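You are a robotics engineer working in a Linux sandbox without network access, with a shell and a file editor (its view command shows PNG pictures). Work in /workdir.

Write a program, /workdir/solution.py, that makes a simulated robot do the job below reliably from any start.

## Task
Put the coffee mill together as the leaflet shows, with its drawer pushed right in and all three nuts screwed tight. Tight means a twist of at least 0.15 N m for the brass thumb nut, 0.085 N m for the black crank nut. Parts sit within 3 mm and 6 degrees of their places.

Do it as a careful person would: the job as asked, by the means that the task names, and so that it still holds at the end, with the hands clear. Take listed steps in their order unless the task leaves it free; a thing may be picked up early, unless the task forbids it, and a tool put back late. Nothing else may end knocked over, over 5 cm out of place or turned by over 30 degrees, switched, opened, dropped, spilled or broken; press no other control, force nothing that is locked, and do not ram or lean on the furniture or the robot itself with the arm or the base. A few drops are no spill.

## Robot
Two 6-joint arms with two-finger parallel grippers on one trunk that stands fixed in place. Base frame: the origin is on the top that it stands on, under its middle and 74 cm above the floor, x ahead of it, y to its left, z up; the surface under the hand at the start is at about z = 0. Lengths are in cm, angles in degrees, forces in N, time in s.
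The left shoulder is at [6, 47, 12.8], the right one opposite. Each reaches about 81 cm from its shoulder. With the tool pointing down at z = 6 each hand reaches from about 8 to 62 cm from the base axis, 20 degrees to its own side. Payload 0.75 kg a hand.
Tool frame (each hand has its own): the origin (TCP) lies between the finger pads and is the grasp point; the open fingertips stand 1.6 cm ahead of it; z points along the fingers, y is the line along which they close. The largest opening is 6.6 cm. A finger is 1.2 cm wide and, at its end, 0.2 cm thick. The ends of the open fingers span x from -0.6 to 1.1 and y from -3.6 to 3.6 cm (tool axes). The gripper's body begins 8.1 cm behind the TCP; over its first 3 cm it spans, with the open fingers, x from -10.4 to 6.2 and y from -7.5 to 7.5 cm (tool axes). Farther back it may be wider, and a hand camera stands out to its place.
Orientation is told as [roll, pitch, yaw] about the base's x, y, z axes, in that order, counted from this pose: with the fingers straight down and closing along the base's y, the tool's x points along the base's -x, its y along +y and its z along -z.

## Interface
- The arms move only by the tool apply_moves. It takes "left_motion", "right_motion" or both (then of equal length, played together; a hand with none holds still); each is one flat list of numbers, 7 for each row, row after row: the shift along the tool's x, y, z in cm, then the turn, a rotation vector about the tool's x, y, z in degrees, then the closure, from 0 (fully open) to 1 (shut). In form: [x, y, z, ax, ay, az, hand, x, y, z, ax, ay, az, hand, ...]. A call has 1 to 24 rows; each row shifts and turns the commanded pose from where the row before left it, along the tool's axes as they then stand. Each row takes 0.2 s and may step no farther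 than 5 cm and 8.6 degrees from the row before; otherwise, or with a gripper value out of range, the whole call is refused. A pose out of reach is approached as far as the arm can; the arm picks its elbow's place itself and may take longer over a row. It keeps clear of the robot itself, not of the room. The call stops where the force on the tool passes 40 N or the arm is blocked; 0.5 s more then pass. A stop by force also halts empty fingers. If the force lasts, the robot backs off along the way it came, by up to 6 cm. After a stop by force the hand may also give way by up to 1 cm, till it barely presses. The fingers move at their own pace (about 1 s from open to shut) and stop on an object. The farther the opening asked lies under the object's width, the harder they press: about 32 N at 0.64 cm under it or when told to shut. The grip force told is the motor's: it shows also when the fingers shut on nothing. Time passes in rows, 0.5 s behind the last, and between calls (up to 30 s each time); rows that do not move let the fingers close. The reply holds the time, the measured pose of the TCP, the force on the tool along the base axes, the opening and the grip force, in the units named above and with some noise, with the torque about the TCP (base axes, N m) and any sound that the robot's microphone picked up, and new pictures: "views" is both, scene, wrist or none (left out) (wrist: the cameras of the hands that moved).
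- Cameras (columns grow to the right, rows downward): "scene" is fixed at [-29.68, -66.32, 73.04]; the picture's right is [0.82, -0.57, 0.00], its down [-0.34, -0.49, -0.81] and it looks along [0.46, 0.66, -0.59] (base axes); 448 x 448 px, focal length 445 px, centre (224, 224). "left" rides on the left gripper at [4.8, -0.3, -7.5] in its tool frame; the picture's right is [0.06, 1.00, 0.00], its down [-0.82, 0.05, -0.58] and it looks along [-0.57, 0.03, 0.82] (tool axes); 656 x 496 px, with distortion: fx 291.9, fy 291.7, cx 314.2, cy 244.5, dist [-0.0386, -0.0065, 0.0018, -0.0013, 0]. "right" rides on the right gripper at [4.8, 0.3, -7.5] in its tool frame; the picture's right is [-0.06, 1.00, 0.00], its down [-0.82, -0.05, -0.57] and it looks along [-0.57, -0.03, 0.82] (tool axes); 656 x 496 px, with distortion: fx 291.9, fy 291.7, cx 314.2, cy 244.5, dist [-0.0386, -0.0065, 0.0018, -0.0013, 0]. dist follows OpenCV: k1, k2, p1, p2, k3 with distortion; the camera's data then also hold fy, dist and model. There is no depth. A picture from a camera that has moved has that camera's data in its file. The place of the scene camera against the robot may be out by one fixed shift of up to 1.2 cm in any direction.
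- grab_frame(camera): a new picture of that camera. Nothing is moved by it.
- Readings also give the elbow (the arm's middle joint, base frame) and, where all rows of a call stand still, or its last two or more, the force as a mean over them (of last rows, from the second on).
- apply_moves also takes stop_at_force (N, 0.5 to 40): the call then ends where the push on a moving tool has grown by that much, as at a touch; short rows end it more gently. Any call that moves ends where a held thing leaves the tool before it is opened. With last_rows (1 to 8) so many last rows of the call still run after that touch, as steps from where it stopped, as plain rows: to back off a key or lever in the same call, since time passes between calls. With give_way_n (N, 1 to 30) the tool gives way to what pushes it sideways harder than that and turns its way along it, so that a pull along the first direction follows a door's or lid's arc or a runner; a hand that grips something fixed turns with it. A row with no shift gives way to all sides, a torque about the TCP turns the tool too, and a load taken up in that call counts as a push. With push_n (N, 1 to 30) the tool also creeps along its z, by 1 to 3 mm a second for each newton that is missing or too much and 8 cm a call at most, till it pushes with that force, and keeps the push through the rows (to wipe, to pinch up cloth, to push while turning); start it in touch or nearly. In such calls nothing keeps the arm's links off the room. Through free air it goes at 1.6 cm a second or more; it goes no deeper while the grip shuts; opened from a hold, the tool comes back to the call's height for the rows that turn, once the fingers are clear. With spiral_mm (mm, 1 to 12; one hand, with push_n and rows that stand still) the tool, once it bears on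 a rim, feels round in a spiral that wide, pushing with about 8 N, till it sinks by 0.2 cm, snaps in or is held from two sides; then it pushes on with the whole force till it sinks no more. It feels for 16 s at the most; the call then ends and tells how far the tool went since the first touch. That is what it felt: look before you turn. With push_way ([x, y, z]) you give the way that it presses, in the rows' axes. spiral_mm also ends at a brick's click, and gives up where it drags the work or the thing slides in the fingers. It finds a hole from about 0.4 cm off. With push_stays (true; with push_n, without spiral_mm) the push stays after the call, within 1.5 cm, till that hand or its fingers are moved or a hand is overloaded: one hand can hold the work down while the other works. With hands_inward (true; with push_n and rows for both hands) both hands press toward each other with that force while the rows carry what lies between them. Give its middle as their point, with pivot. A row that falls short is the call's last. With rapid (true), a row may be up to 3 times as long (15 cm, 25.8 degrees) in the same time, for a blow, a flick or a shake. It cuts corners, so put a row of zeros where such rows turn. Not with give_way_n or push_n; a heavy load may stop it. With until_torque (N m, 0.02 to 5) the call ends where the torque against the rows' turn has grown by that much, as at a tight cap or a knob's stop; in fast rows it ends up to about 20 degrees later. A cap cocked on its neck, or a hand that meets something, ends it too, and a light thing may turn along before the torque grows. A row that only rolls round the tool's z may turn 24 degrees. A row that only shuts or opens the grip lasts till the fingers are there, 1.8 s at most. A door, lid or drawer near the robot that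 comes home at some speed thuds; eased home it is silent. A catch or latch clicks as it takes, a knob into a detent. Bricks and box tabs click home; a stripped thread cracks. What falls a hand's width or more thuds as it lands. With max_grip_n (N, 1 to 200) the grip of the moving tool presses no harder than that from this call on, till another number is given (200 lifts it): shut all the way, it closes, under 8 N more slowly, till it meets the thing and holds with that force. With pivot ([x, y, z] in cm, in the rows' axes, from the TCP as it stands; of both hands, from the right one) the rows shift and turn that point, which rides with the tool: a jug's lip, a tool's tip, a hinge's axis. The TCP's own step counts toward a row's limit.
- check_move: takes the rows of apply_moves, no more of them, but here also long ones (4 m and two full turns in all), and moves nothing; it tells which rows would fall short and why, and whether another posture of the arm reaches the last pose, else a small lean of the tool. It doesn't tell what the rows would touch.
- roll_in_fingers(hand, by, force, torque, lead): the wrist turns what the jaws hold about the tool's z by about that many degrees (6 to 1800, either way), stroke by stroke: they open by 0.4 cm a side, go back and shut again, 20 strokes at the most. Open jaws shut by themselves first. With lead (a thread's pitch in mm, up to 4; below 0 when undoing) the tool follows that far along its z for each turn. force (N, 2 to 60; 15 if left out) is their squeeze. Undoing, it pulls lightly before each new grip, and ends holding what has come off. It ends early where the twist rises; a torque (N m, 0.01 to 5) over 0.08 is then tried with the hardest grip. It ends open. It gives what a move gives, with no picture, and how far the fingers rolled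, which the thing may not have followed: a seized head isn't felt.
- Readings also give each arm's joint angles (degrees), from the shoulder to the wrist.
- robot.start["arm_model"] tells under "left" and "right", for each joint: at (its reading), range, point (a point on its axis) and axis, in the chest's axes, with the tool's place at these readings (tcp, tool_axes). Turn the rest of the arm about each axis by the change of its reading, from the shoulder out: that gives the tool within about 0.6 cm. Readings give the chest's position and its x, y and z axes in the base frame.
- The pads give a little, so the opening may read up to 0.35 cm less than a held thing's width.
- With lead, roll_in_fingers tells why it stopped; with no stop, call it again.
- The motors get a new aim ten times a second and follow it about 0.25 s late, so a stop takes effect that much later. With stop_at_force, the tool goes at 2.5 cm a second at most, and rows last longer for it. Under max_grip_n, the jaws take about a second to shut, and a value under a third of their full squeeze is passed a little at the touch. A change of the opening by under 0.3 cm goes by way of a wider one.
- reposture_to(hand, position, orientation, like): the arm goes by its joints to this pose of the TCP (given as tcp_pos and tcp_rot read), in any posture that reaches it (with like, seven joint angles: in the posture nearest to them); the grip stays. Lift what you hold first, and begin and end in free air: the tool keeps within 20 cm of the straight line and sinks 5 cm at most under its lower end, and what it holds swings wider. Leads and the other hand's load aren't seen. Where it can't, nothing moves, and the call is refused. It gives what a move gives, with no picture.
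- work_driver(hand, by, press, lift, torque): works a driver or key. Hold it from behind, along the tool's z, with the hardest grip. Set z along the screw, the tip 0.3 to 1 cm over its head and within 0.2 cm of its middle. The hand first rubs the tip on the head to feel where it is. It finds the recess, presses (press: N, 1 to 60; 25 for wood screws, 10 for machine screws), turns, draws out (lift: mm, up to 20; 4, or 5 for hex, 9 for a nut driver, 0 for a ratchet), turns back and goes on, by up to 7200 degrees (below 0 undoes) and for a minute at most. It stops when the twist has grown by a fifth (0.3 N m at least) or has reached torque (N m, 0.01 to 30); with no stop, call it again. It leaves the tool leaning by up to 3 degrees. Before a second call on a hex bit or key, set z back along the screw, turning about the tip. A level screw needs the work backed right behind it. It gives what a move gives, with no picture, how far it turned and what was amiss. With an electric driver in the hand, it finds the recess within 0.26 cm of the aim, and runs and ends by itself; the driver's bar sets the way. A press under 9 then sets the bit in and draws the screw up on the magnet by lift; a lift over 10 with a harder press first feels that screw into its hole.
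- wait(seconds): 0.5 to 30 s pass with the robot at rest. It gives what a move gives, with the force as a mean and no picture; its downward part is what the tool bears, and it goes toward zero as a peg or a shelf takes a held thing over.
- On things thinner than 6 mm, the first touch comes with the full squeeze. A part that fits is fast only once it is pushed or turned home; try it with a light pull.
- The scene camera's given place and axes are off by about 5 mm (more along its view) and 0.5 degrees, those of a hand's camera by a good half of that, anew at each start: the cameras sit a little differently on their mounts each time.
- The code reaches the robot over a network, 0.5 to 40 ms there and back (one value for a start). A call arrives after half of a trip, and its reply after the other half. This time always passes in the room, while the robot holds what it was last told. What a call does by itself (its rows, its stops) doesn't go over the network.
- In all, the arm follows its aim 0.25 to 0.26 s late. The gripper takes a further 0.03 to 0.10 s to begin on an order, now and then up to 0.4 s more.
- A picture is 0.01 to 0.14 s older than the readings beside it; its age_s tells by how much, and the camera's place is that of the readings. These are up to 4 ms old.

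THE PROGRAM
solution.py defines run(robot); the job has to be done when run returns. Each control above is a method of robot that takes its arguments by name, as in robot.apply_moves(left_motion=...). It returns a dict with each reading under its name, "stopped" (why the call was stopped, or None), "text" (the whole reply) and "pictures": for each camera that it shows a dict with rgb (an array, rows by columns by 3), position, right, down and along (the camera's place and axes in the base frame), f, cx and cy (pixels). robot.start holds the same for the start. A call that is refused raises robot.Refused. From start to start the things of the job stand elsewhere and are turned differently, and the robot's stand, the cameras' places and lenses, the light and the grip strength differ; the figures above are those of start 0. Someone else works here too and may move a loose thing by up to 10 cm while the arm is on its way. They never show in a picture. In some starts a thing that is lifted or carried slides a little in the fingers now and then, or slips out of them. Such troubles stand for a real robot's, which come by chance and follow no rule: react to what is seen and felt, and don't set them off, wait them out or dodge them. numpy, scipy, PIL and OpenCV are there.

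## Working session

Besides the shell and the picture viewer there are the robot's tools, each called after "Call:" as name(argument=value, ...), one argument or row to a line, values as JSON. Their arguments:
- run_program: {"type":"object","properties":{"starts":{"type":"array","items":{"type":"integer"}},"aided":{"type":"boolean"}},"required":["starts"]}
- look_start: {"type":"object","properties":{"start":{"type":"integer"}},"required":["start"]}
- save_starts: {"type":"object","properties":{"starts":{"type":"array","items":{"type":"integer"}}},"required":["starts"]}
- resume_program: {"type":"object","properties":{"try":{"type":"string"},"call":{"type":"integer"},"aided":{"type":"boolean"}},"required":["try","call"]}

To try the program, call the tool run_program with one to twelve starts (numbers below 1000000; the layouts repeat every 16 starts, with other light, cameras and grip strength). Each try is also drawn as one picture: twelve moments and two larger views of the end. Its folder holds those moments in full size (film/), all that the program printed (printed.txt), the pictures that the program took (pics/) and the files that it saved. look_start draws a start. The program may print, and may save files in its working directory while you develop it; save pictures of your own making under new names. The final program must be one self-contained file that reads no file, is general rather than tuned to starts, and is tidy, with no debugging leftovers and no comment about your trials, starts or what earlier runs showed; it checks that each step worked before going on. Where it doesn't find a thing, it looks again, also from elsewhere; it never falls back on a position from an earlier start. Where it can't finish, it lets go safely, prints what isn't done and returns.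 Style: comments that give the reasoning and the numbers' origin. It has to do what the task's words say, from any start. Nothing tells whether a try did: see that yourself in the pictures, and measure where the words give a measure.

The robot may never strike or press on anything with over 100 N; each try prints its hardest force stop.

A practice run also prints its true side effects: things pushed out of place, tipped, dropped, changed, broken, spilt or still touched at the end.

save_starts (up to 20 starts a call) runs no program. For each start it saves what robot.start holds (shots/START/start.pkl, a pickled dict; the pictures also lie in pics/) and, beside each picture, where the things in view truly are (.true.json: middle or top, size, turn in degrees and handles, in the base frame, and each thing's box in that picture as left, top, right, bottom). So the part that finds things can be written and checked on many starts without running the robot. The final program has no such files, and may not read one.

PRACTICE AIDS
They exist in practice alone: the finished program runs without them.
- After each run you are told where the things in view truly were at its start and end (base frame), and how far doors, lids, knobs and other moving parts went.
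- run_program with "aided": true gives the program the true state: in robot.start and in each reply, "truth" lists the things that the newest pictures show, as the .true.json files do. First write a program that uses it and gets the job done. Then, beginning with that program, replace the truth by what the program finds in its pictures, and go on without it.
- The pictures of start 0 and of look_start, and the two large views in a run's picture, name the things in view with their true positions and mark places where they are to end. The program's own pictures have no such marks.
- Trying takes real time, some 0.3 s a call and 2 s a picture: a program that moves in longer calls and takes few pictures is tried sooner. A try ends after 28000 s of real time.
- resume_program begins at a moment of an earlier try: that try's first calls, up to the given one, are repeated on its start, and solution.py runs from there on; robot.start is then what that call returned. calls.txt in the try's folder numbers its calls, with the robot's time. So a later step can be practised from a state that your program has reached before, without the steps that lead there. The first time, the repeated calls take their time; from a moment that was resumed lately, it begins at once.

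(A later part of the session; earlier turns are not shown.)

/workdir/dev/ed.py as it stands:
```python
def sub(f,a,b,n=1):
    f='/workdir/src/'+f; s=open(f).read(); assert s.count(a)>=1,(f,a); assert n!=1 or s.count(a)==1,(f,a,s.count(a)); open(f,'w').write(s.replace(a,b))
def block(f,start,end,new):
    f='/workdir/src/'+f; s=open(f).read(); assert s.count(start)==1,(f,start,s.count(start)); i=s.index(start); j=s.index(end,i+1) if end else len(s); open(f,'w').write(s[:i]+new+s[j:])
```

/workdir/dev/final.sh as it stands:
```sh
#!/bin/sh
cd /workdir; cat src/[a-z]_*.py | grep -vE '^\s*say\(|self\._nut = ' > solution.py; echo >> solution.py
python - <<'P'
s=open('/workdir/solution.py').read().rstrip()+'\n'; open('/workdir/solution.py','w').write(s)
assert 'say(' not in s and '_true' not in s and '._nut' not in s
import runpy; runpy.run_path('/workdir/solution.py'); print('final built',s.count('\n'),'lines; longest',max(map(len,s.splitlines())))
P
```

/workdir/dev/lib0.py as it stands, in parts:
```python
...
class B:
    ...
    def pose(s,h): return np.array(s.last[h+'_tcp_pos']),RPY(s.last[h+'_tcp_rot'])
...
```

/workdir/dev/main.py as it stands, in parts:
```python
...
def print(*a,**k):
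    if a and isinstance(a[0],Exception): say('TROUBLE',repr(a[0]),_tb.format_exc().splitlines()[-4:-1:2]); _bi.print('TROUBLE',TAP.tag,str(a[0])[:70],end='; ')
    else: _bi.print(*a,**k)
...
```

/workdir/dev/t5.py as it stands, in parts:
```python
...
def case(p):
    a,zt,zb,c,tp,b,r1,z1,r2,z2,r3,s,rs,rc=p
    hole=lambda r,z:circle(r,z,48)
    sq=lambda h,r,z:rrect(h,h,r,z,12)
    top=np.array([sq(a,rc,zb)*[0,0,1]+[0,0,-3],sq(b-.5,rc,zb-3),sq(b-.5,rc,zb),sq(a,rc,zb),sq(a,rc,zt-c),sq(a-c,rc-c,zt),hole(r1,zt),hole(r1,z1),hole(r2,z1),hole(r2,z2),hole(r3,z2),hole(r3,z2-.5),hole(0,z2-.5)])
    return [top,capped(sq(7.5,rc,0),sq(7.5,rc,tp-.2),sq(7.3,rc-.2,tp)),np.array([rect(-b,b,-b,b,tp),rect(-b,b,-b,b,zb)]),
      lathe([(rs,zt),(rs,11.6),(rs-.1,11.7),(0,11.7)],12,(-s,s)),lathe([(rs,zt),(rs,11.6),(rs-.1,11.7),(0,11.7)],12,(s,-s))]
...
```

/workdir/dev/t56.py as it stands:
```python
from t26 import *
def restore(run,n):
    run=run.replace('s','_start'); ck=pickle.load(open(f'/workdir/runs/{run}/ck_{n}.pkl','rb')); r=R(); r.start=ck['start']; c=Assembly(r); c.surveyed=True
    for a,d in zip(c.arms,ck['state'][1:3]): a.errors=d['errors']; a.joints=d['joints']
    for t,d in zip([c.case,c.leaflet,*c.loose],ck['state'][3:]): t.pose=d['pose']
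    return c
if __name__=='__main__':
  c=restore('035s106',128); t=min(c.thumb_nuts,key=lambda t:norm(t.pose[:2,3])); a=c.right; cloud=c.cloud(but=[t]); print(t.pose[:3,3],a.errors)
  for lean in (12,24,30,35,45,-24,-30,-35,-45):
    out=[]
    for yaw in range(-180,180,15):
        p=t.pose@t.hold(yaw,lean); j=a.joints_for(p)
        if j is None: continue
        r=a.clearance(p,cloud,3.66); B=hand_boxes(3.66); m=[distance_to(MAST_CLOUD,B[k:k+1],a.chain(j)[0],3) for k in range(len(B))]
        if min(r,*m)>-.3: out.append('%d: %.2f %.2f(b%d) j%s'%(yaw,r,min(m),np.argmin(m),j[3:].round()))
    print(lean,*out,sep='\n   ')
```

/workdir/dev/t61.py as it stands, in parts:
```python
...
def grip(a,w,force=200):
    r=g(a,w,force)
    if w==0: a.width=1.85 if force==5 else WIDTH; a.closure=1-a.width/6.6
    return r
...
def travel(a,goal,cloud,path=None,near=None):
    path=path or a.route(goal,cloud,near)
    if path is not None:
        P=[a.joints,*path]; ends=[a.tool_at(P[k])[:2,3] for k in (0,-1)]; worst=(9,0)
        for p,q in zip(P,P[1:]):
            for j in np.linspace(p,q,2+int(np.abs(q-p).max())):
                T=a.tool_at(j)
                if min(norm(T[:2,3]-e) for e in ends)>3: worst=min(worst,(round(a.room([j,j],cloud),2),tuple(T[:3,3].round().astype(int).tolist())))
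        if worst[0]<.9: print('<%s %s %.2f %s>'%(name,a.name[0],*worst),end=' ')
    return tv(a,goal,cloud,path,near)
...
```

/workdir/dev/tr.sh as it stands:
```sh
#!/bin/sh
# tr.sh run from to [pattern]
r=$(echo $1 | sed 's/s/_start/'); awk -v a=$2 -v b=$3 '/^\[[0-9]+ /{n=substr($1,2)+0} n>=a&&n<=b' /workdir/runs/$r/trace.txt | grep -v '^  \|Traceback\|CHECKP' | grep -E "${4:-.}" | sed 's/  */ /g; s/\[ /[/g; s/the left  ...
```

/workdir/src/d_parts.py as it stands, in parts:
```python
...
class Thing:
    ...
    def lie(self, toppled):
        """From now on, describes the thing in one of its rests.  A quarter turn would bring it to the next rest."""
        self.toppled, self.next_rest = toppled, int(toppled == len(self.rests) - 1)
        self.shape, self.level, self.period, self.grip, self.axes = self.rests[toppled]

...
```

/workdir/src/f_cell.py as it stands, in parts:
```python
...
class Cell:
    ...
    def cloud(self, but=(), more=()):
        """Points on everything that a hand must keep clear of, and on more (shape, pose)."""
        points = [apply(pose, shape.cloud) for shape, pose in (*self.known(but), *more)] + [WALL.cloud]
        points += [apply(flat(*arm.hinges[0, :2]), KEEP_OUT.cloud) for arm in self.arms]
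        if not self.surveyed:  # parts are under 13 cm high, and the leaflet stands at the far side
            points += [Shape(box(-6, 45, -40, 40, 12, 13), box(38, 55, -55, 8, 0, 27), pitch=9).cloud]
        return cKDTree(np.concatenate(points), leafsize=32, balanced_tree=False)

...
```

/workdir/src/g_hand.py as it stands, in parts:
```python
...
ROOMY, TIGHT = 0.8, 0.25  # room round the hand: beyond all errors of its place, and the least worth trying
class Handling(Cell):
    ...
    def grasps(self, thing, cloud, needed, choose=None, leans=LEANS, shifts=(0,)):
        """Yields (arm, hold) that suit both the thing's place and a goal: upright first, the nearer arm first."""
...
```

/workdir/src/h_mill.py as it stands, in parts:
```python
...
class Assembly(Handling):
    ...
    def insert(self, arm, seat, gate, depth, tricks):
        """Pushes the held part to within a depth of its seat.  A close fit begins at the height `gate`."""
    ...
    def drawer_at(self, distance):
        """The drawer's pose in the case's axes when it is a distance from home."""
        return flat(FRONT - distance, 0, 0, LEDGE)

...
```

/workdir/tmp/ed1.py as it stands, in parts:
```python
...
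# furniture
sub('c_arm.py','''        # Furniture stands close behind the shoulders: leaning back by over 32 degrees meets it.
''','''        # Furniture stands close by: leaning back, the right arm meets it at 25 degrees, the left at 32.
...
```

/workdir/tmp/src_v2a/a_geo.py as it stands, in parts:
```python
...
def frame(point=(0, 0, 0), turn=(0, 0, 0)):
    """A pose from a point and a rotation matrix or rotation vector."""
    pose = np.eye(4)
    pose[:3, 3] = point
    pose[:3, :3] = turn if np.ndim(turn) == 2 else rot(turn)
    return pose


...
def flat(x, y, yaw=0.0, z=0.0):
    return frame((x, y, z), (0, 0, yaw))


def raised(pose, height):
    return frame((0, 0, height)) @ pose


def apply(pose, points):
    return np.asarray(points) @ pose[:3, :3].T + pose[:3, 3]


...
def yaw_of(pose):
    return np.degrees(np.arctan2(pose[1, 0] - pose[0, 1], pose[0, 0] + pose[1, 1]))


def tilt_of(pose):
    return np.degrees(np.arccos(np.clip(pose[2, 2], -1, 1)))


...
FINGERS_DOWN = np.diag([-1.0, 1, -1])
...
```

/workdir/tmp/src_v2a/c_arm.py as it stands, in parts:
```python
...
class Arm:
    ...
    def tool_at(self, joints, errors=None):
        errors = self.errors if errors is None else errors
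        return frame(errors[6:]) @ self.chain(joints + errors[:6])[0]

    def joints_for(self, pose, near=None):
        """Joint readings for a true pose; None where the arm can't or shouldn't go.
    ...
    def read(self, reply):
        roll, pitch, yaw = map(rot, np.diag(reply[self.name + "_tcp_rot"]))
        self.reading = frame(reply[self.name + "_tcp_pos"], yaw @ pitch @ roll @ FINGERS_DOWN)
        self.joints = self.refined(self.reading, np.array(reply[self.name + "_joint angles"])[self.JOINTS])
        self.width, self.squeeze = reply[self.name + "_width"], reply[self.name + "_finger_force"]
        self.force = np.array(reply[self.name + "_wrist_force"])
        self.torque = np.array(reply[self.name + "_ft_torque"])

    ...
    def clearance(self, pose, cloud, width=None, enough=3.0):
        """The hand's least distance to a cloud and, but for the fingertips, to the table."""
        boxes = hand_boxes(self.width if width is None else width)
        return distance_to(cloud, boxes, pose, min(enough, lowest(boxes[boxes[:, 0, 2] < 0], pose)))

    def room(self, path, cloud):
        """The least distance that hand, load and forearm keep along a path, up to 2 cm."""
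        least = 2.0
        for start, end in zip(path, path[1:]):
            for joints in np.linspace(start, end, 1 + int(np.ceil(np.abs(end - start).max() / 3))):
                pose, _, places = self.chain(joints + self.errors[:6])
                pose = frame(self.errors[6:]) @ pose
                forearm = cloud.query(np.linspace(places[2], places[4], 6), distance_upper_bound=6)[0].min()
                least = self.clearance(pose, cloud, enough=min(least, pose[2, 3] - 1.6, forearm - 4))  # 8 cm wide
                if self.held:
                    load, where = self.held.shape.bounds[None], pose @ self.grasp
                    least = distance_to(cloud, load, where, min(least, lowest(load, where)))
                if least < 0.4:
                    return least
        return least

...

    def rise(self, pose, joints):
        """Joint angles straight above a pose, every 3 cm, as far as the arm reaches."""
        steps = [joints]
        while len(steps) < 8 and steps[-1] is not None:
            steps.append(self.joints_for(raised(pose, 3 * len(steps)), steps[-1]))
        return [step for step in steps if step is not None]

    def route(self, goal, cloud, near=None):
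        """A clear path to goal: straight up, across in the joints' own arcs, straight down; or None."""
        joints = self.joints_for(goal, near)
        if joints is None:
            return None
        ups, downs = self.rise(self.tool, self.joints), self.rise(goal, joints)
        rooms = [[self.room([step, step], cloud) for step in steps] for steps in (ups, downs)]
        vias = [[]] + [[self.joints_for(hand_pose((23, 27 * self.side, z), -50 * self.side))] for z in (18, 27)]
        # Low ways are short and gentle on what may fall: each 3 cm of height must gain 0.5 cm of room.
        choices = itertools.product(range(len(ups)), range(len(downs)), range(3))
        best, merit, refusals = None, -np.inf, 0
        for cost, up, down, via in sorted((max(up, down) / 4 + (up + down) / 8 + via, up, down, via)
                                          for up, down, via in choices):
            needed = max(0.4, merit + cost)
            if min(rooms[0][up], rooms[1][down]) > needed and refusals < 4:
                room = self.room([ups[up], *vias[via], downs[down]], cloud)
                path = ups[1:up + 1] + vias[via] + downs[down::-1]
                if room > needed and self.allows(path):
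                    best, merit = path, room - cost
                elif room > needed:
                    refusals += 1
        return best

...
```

```bash
cd /workdir && python - <<'P'
import sys; sys.path.insert(0,'dev')
from ed import *
block('c_arm.py','    def rise(self, pose, joints):','    def route(','''    def rise(self, pose, joints):
        """Joint angles above a pose, every 3 cm.  An arm that is stretched out goes on by lifting at the shoulder."""
        steps = [joints]
        for height in range(3, 24, 3):
            step = self.joints_for(raised(pose, height), steps[-1])
            if step is None and (steps[-1][1] < 10 or steps[-1][2] > 60):  # neither leaning forward nor nearly straight
                break
            steps.append(steps[-1] - [0, 3, 0, 0, 0, 0] if step is None else step)
        return steps

''')
sub('c_arm.py','# neither leaning forward nor nearly straight','# it is not stretched out')
sub('c_arm.py','int(np.ceil(np.abs(end - start).max() / 3))','int(np.ceil(np.abs(end - start).max() / 2.2))')
P
cd dev; export OMP_NUM_THREADS=1 OPENBLAS_NUM_THREADS=1; (timeout 280 python t61.py 0 2 4 6 8 10 12 14 > ../tmp/pa.txt 2>&1 &  timeout 280 python t61.py 1 3 5 7 9 11 13 15 > ../tmp/pb.txt 2>&1; wait); cat ../tmp/pa.txt ../tmp/pb.txt | sed 's/!! [a-z ]* missing//g'; echo
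```

```text
 0 2: <hands clear r 0.48 (22, -9, 21)> cpu 10
 0 -3: <hands clear r 0.46 (22, -10, 21)> cpu 11
 2 -3:  (parts within reach 7s)  <hands clear r 0.45 (22, -10, 21)> cpu 14
 4 2: <hands clear r 0.49 (22, -9, 21)> cpu 17
 4 -3: <hands clear r 0.46 (22, -10, 21)> cpu 13
 6 2:   <hands clear r 0.48 (22, -9, 21)> cpu 7
 6 -3:   <hands clear r 0.46 (22, -10, 21)> cpu 7
 8 2: <hands clear r 0.48 (22, -9, 21)> cpu 9
 8 -3: <hands clear r 0.46 (22, -10, 21)> cpu 9
 10 2: <drawer l 0.84 (7, 16, 7)> <hands clear r 0.48 (22, -9, 21)> cpu 9
 12 2: cpu 10
 12 -3: <hands clear r 0.67 (34, -27, 20)> cpu 11
 14 2:    cpu 6
 14 -3:    cpu 7
 1 2:   <hands clear r 0.48 (22, -9, 21)> cpu 8
 1 -3:   <hands clear r 0.45 (22, -10, 21)> cpu 8
 3 2: <hands clear r 0.48 (22, -9, 21)> cpu 8
 5 2: <hands clear r 0.48 (22, -9, 21)> cpu 9
 5 -3: <drawer l 0.56 (9, 14, 6)> <spindle l 0.70 (15, 3, 20)> <hands clear r 0.46 (22, -10, 21)> cpu 11
 7 2: <hands clear r 0.48 (22, -9, 21)> cpu 11
 7 -3: <hands clear r 0.45 (22, -10, 21)> cpu 14
 9 -3:   <hands clear r 0.46 (22, -10, 21)> cpu 11
 11 2: <hands clear r 0.76 (22, -9, 21)> cpu 14
 11 -3: (parts within reach 8s) <hands clear r 0.46 (22, -10, 21)> cpu 17
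 13 2:  (parts within reach 8s)  cpu 16
 15 2: <parts within reach l 0.82 (10, 12, 7)> cpu 9
 15 -3: <hands clear r 0.60 (35, -28, 20)> cpu 9
```

```bash
cd /workdir/dev && python - <<'P'
s=open('t61.py').read()
s=s.replace("        if worst[0]<.9:","""        if worst[0]<.9 and name=='hands clear':
            print(np.round(P))
            for p,q in zip(P,P[1:]):
                for j in np.linspace(p,q,2+int(np.abs(q-p).max()/6)):
                    T=a.tool_at(j); R={t.name:round(a.clearance(T,cKDTree(apply(c.case.pose@m,t.shape.cloud)),enough=9),1) for t,m in c.mounted.items()}; R['leaflet']=round(a.clearance(T,cKDTree(apply(c.leaflet.pose,c.leaflet.shape.cloud)),enough=9),1)
                    if min(R.values())<2.5: print(j.round(),T[:3,3].round(1),{k:float(v) for k,v in R.items() if v<2.5})
        if worst[0]<.9:""")
open('t62.py','w').write(s)
P
python t62.py 3 | head -30
```

```text
 3 2: [[ 73. -17. 139.   0. -16.  -0.]
 [ 13. -18. 112.   0.  86.  -1.]]
[ 70. -17. 137.   0. -11.  -0.] [20.5 -8.  21.8] {'crank': 1.1}
[ 66. -17. 136.   0.  -5.  -0.] [22.7 -9.  21.1] {'crank': 0.6}
[ 63. -17. 134.   0.   1.  -0.] [ 24.7 -10.3  20.5] {'crank': 1.9}
[ 46. -18. 127.   0.  29.  -0.] [ 32.3 -19.4  18.4] {'leaflet': 2.1}
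[ 43. -18. 125.   0.  35.  -0.] [ 33.2 -21.6  18.2] {'leaflet': 1.5}
[ 40. -18. 124.   0.  41.  -0.] [ 33.9 -23.8  18.1] {'leaflet': 1.0}
[ 36. -18. 123.   0.  46.  -0.] [ 34.3 -26.1  18.1] {'leaflet': 1.1}
[ 33. -18. 121.   0.  52.  -1.] [ 34.5 -28.4  18.2] {'leaflet': 1.1}
[ 30. -18. 120.   0.  58.  -1.] [ 34.5 -30.6  18.4] {'leaflet': 1.3}
[ 27. -18. 118.   0.  63.  -1.] [ 34.3 -32.9  18.7] {'leaflet': 1.9}
<hands clear r 0.48 (22, -9, 21)> cpu 8
```

```bash
cd /workdir && python - <<'P'
import sys; sys.path.insert(0,'dev')
from ed import *
block('c_arm.py','    def rise(self, pose, joints):','    def route(','''    def rise(self, pose, joints):
        """Joint angles above a pose, every 3 cm.  Where it can't go straight up, the arm lifts at the shoulder."""
        steps = [joints]
        for height in range(3, 24, 3):
            step = self.joints_for(raised(pose, height), steps[-1])
            if step is None:  # by 3 degrees a step, while the hand stays about upright and the arm off the furniture
                return steps + [steps[-1] - [0, lift, 0, 0, 0, 0] for lift in (3, 6, 9) if steps[-1][1] - lift > -21]
            steps.append(step)
        return steps

''')
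P
cd dev; export OMP_NUM_THREADS=1 OPENBLAS_NUM_THREADS=1; (timeout 280 python t61.py 0 2 4 8 10 12 15 > ../tmp/pa.txt 2>&1 &  timeout 280 python t61.py 1 3 5 7 9 11 > ../tmp/pb.txt 2>&1; wait); cat ../tmp/pa.txt ../tmp/pb.txt | sed 's/!! [a-z ]* missing//g'; echo; cd ..; W=150 sh dev/tr.sh 039s146 215 335 'ENTER|GAP|glide|STOP' | cut -c1-150
```

```text
 0 2: cpu 10
 0 -3: <hands clear r 0.46 (22, -10, 21)> cpu 10
 2 -3:  (parts within reach 7s)  <hands clear r 0.45 (22, -10, 21)> cpu 16
 4 2: cpu 12
 4 -3: <hands clear r 0.46 (22, -10, 21)> cpu 15
 8 2: cpu 9
 8 -3: <hands clear r 0.46 (22, -10, 21)> cpu 9
 10 2: <drawer l 0.84 (7, 16, 7)> cpu 10
 12 2: cpu 10
 12 -3: <hands clear r 0.67 (34, -27, 20)> cpu 9
 15 2: <parts within reach l 0.82 (10, 12, 7)> cpu 12
 15 -3: <hands clear r 0.60 (35, -28, 20)> cpu 11
 1 2:   cpu 8
 1 -3:   <hands clear r 0.45 (22, -10, 21)> cpu 8
 3 2: cpu 9
 5 2: cpu 10
 5 -3: <drawer l 0.56 (9, 14, 6)> <spindle l 0.70 (15, 3, 20)> <hands clear r 0.46 (22, -10, 21)> cpu 9
 7 2: cpu 14
 7 -3: (parts within reach 7s) <hands clear r 0.45 (22, -10, 21)> cpu 17
 9 -3:   <hands clear r 0.46 (22, -10, 21)> cpu 9
 11 2: cpu 15
 11 -3: (parts within reach 8s) <hands clear r 0.46 (22, -10, 21)> cpu 19
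[219 242] glide -> True (0,) [-0.02 -0.12 0.18 -0.23 -0.03 0.33] F [-1. 10. 2.] TRUE [11.6, 6.3] y-115 t3 z1.2
[222 251] ENTER [-16.8 -0.39 0.95] [-0.18 -1.22 -2.01] TRUE [11.7, 5.8] y-117 t2 z0.9 TRUE [23.6, 0.9] y-114 t0 z0.0
[236 262] glide -> True (0,) [-0.08 -0.06 0.08 -0.12 -0.09 -0.28] F [-1. 9. 2.] TRUE [11.8, 6.5] y-115 t2 z1.2
[239 271] ENTER [-14.88 0.11 1.08] [0.11 -0.77 -0.03] TRUE [13.6, 5.5] y-114 t1 z1.1 TRUE [23.6, 0.9] y-114 t0 z0.0
[241 273] glide -> False (0, 0.7) [-2.81 1.06 -0.14 0.18 0.18 -0.63] F [-4. 6. -5.] TRUE [13.7, 5.5] y-115 t1 z1.2
[250 278] GAP 9.369 TRUE [13.8, 5.7] y-117 t2 z0.9 TRUE [23.6, 0.9] y-114 t0 z0.0
[255 283] glide -> True (0, 1.2) [0.03 0.01 0.03 -0.07 -0.05 -0.09] F [-0. -2. 4.]
[262 289] glide -> False (1, 0.8) [-6.73 2.56 -0.03 -0.05 0.27 -0.73] F [-6. 12. 4.]
[266 293] glide -> False (0, 0.3) [-6.46 2.62 -0.05 0.05 0.01 -0.37] F [-8. 7. 7.]
[270 296] GAP 7.217 TRUE [14.8, 6.7] y-122 t2 z0.9 TRUE [24.0, 1.3] y-119 t0 z0.0
[274 300] glide -> True (0, 1.2) [-0.11 -0.03 -0.06 -0.09 0.29 0.05] F [-1. -2. 4.]
[276 302] glide -> False (1, 0.8) [-7.4 3.53 -0.02 -0.17 0.13 -0.55] F [-6. -9. -3.]
[279 305] glide -> False (0, 0.3) [-7.19 3.62 0.04 -0.04 0.18 -0.22] F [-8. -11. -3.]
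[283 307] GAP 8.589 TRUE [15.3, 6.9] y-123 t2 z0.9 TRUE [24.1, 1.4] y-120 t0 z0.0
[287 312] glide -> True (0, 1.2) [0.07 -0. -0.2 0.32 -0.13 -0.25] F [1. -3. 4.]
[294 318] glide -> False (1, 0.8) [-6.02 2.95 0.01 -0.07 0.19 -0.92] F [-9. 10. 4.]
[300 324] glide -> False (0, 0.3) [-5.46 2.87 -0.01 -0.12 0.11 -0.32] F [-13. 10. 9.]
[304 326] GAP 6.952 TRUE [17.2, 7.3] y-124 t1 z1.0 TRUE [24.8, 1.9] y-126 t0 z0.0
[308 331] glide -> True (0, 1.2) [0.01 0. -0.1 0.17 -0.01 0.03] F [-1. -1. 3.]
[319 342] glide -> True (1, 0.8) [-0.79 0.45 0.01 -0.01 0.21 0.04] F [-2. 10. -0.]
[323 345] glide -> False (0, 0.3) [-0.43 0.15 -0.05 0.15 0.12 -0.3 ] F [-3. -4. -4.]
[333 358] GAP 0.189 TRUE [22.8, 3.4] y-126 t0 z1.2 TRUE [24.8, 1.9] y-126 t0 z0.0
```

```bash
cd /workdir && W=140 sh dev/tr.sh 039s146 1072 1130 'examine'; ls runs/039_start14[469]/ck_* | tr '\n' ' '; cd dev; cat > t63.py <<'P'
from t56 import *
import glob
for run,name,rest,pose in (('039s144','nut',2,flat(11.62,-9.19,-39.4)),('039s146','bush',1,flat(float(sys.argv[1]),float(sys.argv[2]),float(sys.argv[3]))),('039s149','bush',1,flat(5.13,-33.07,88))):
    n=max(int(f.split('ck_')[1][:-4]) for f in glob.glob('/workdir/runs/'+run.replace('s','_start')+'/ck_*')); c=restore(run,n)
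    c.mounted={c.hopper:flat(0,0,-45,10),c.spindle:flat(0,0,0,6.4),c.drawer:c.drawer_at(0)}
    t=c.bush if name=='bush' else c.thumb_nuts[0]; t.lie(rest); t.pose=pose
    for yaws in ((0,180),(90,-90),(15,-15,165,-165),(45,-45,135,-135)):
        t.grip=t.grip._replace(yaws=yaws)
        print(run,yaws,[(a.name[0],int(yaw_of(h@frame(turn=FINGERS_DOWN))),int(180-tilt_of(h))) for a,h in c.grasps(t,c.cloud(but=[t]),TIGHT)])
P
python t63.py $(W=200 sh tr.sh 039s146 1072 1130 'examine' | head -1 | sed 's/.*(\([-0-9.]*\) \([-0-9.]*\) [-0-9.]* y\([-0-9.]*\).*/\1 \2 \3/')
```

```text
[1093 1307] examine bush -> None 1 (7.72 -19.92 0.06 y124.4 t0.0) TRUE [7.7, -20.4] y-146 t90 z-0.4
[1112 1343] examine bush -> None 1 (7.73 -19.92 0.03 y124.5 t0.0) TRUE [7.7, -20.4] y-146 t90 z-0.4
runs/039_start144/ck_140.pkl runs/039_start144/ck_183.pkl runs/039_start144/ck_203.pkl runs/039_start144/ck_247.pkl runs/039_start144/ck_293.pkl runs/039_start144/ck_342.pkl runs/039_start144/ck_64.pkl runs/039_start146/ck_1046.pkl runs/039_start146/ck_146.pkl runs/039_start146/ck_244.pkl runs/039_start146/ck_348.pkl runs/039_start146/ck_378.pkl runs/039_start146/ck_423.pkl runs/039_start146/ck_480.pkl runs/039_start146/ck_526.pkl runs/039_start146/ck_64.pkl runs/039_start146/ck_733.pkl runs/039_start149/ck_140.pkl runs/039_start149/ck_166.pkl runs/039_start149/ck_194.pkl runs/039_start149/ck_228.pkl runs/039_start149/ck_278.pkl runs/039_start149/ck_332.pkl runs/039_start149/ck_553.pkl runs/039_start149/ck_61.pkl runs/039_start149/ck_749.pkl 039s144 (0, 180) []
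039s144 (90, -90) []
039s144 (15, -15, 165, -165) []
039s144 (45, -45, 135, -135) []
039s146 (0, 180) []
039s146 (90, -90) [('r', -90, 0), ('r', 90, 0), ('r', -90, 11), ('r', 90, 11), ('r', -90, 11), ('r', 90, 11), ('r', -90, 24), ('r', 90, 24), ('r', 90, 24), ('r', -90, 35), ('r', 90, 35), ('r', 90, 35), ('r', -90, 6), ('r', 90, 6), ('r', -90, 6), ('r', 90, 6), ('r', -90, 45), ('r', 90, 45), ('r', 90, 45)]
039s146 (15, -15, 165, -165) []
039s146 (45, -45, 135, -135) [('r', -135, 45), ('r', 44, 45)]
039s149 (0, 180) []
039s149 (90, -90) []
039s149 (15, -15, 165, -165) []
039s149 (45, -45, 135, -135) [('r', -44, 24), ('r', 44, 24), ('r', 135, 35), ('r', -135, 35), ('r', 44, 35), ('r', -44, 35), ('r', -135, 45), ('r', 44, 45)]
```

```bash
cd /workdir && grep -n "low_grip" -B4 -A3 src/d_parts.py && grep -n "def rise" -A10 src/c_arm.py
```

```text
76-        self.rests = [(shape, level, period, grip, np.eye(4))]
77-        for tilt in tilts:  # the pads' middle goes where it does on the upright part, but 1 cm or more from its foot
78-            axes = frame(turn=(0, tilt, 0)) @ frame((0, 0, -max(grip.point[2] + 0.5, 1)))
79-            axes = raised(axes, -apply(axes, shape.corners)[:, 2].min())
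80:            low_grip = Grip(grip.width, (0, 0, 0.2), (0, 180) if tilt < 180 else grip.yaws)
81:            self.rests.append((Shape(*(apply(axes, loft) for loft in shape.lofts)), 1, 360 * (tilt < 180), low_grip, axes))
82-        self.lie(0)
83-        self.pose = None  # on the table; None while unknown, held or mounted
84-        self.last_seen, self.astray = np.array([15.0, 0.0]), False
349:    def rise(self, pose, joints):
350-        """Joint angles above a pose, every 3 cm.  Where it can't go straight up, the arm lifts at the shoulder."""
351-        steps = [joints]
352-        for height in range(3, 24, 3):
353-            step = self.joints_for(raised(pose, height), steps[-1])
354-            if step is None:  # by 3 degrees a step, while the hand stays about upright and the arm off the furniture
355-                return steps + [steps[-1] - [0, lift, 0, 0, 0, 0] for lift in (3, 6, 9) if steps[-1][1] - lift > -21]
356-            steps.append(step)
357-        return steps
358-
359-    def route(self, goal, cloud, near=None):
```

```bash
cd /workdir && sh dev/final.sh && cp solution.py tmp/final_v2.py && rm -rf tmp/src_v2 && cp -r src tmp/src_v2 && (python -m pyflakes solution.py 2>&1 | head -5); grep -nE "open\(|pickle|truth|import " solution.py; grep -nE "#.*\b(start [0-9]|run [0-9]|trial|tried before|earlier run)" solution.py; awk 'length>125{print FILENAME": "FNR": "length}' solution.py; sed -n '/^class Handling/,/def seek_missing/p' solution.py | sed -n '38,100p'
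```

```text
final built 2075 lines; longest 127
python3.13: No module named pyflakes
9:import itertools
10:from collections import namedtuple
12:import cv2
13:import numpy as np
14:from scipy.spatial import cKDTree
solution.py: 1463: 126
solution.py: 1515: 127
solution.py: 1764: 126

    def spot(self, arm, thing):
        """Looks at a thing from where the hand is.  Returns how far it is from where it was thought to be."""
        view, before = arm.look(), thing.pose
        sought = self.block if thing is self.spindle else thing
        search = Search([view], self.known(but=[thing, sought]))
        fit = search.judge(sought, sought.pose)
        if not fit:  # its place is hidden from here; the fingers will tell
            return 0.0
        if fit.score < 0.6:  # colours are unsure in the hand's shadow: at the known place, edges do
            fit = search.find(sought) or (fit if fit.worth > 0.45 else None)
        sought.pose = fit and fit.pose
        if sought is not thing:
            fit = self.spindle_in_block([view])
        if not fit:
            thing.lose(before)
            return np.inf
        thing.pose = fit.pose
        if thing is self.collar:  # its notches repeat every 30 degrees, the hole in it every 60
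            fits = [locate(COLLAR, fit.pose @ flat(0, 0, yaw), [view], [], (3, 2, 1, 0.8)) for yaw in range(-10, 50, 10)]
            thing.pose = max(fits, key=lambda fit: fit.outlines[0].match(fit.x)).pose
        if thing.period > 60 and abs(wrap(gap(thing.pose, before)[5], thing.period)) > 20:  # it needs another hold
            return np.inf
        return norm((thing.pose - before)[:2, 3])

    def examine(self, thing):
        """Finds how a thing rests that may have toppled.  That shows from low and near by, but hardly from above."""
        arm, target = self.nearest_arm(thing.pose), apply(thing.pose, thing.shape.cloud.mean(0))
        heading = bearing(arm.hinges[0], target)
        self.rest(self.other(arm))
        views = list(filter(None, (self.view_from(arm, target, 20, heading + turn, above=-14) for turn in (-80, 0, 80))))
        if views:
            self.identify(Search(views, self.known(but=[thing])), [thing])
        thing.astray = thing.pose is None

    def seek(self, thing):
        """Looks for a thing that is not where it was: round that place first, then all over the table."""
        sought = [self.block, thing] if thing is self.spindle and self.block.pose is None else [thing]
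        near = sorted(self.arms, key=lambda arm: norm(arm.hinges[0, :2] - thing.last_seen))
        target = (*thing.last_seen, 0)
        heading = bearing(near[0].hinges[0], thing.last_seen)
        self.rest(near[1])
        views = []
        for look in (lambda: [self.view_from(near[0], target, 29, heading + turn, above=16) for turn in (-45, 45)],
                     lambda: self.tour(near[0], self.SIDE_STOPS), lambda: self.tour(near[1], self.SIDE_STOPS),
                     lambda: self.tour(near[0], self.SIDE_STOPS, 40), lambda: self.tour(near[1], self.SIDE_STOPS, 40)):
            views = views[-8:] + [view for view in look() if view]
            if views:
                self.identify(Search(views, self.known(but=sought)), sought)
            if thing.pose is not None and thing.astray and len(thing.rests) > 1:
                self.examine(thing)
            if thing.pose is not None:
                return
        raise Trouble(f"the {thing.name} is nowhere to be seen")

    def seek_missing(self):
```

```bash
cd /workdir; cmp solution.py tmp/final_v2.py && echo same; wc -l solution.py; python -c "import ast;ast.parse(open('solution.py').read());print('ok')"
```

```text
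same
2075 solution.py
ok
```

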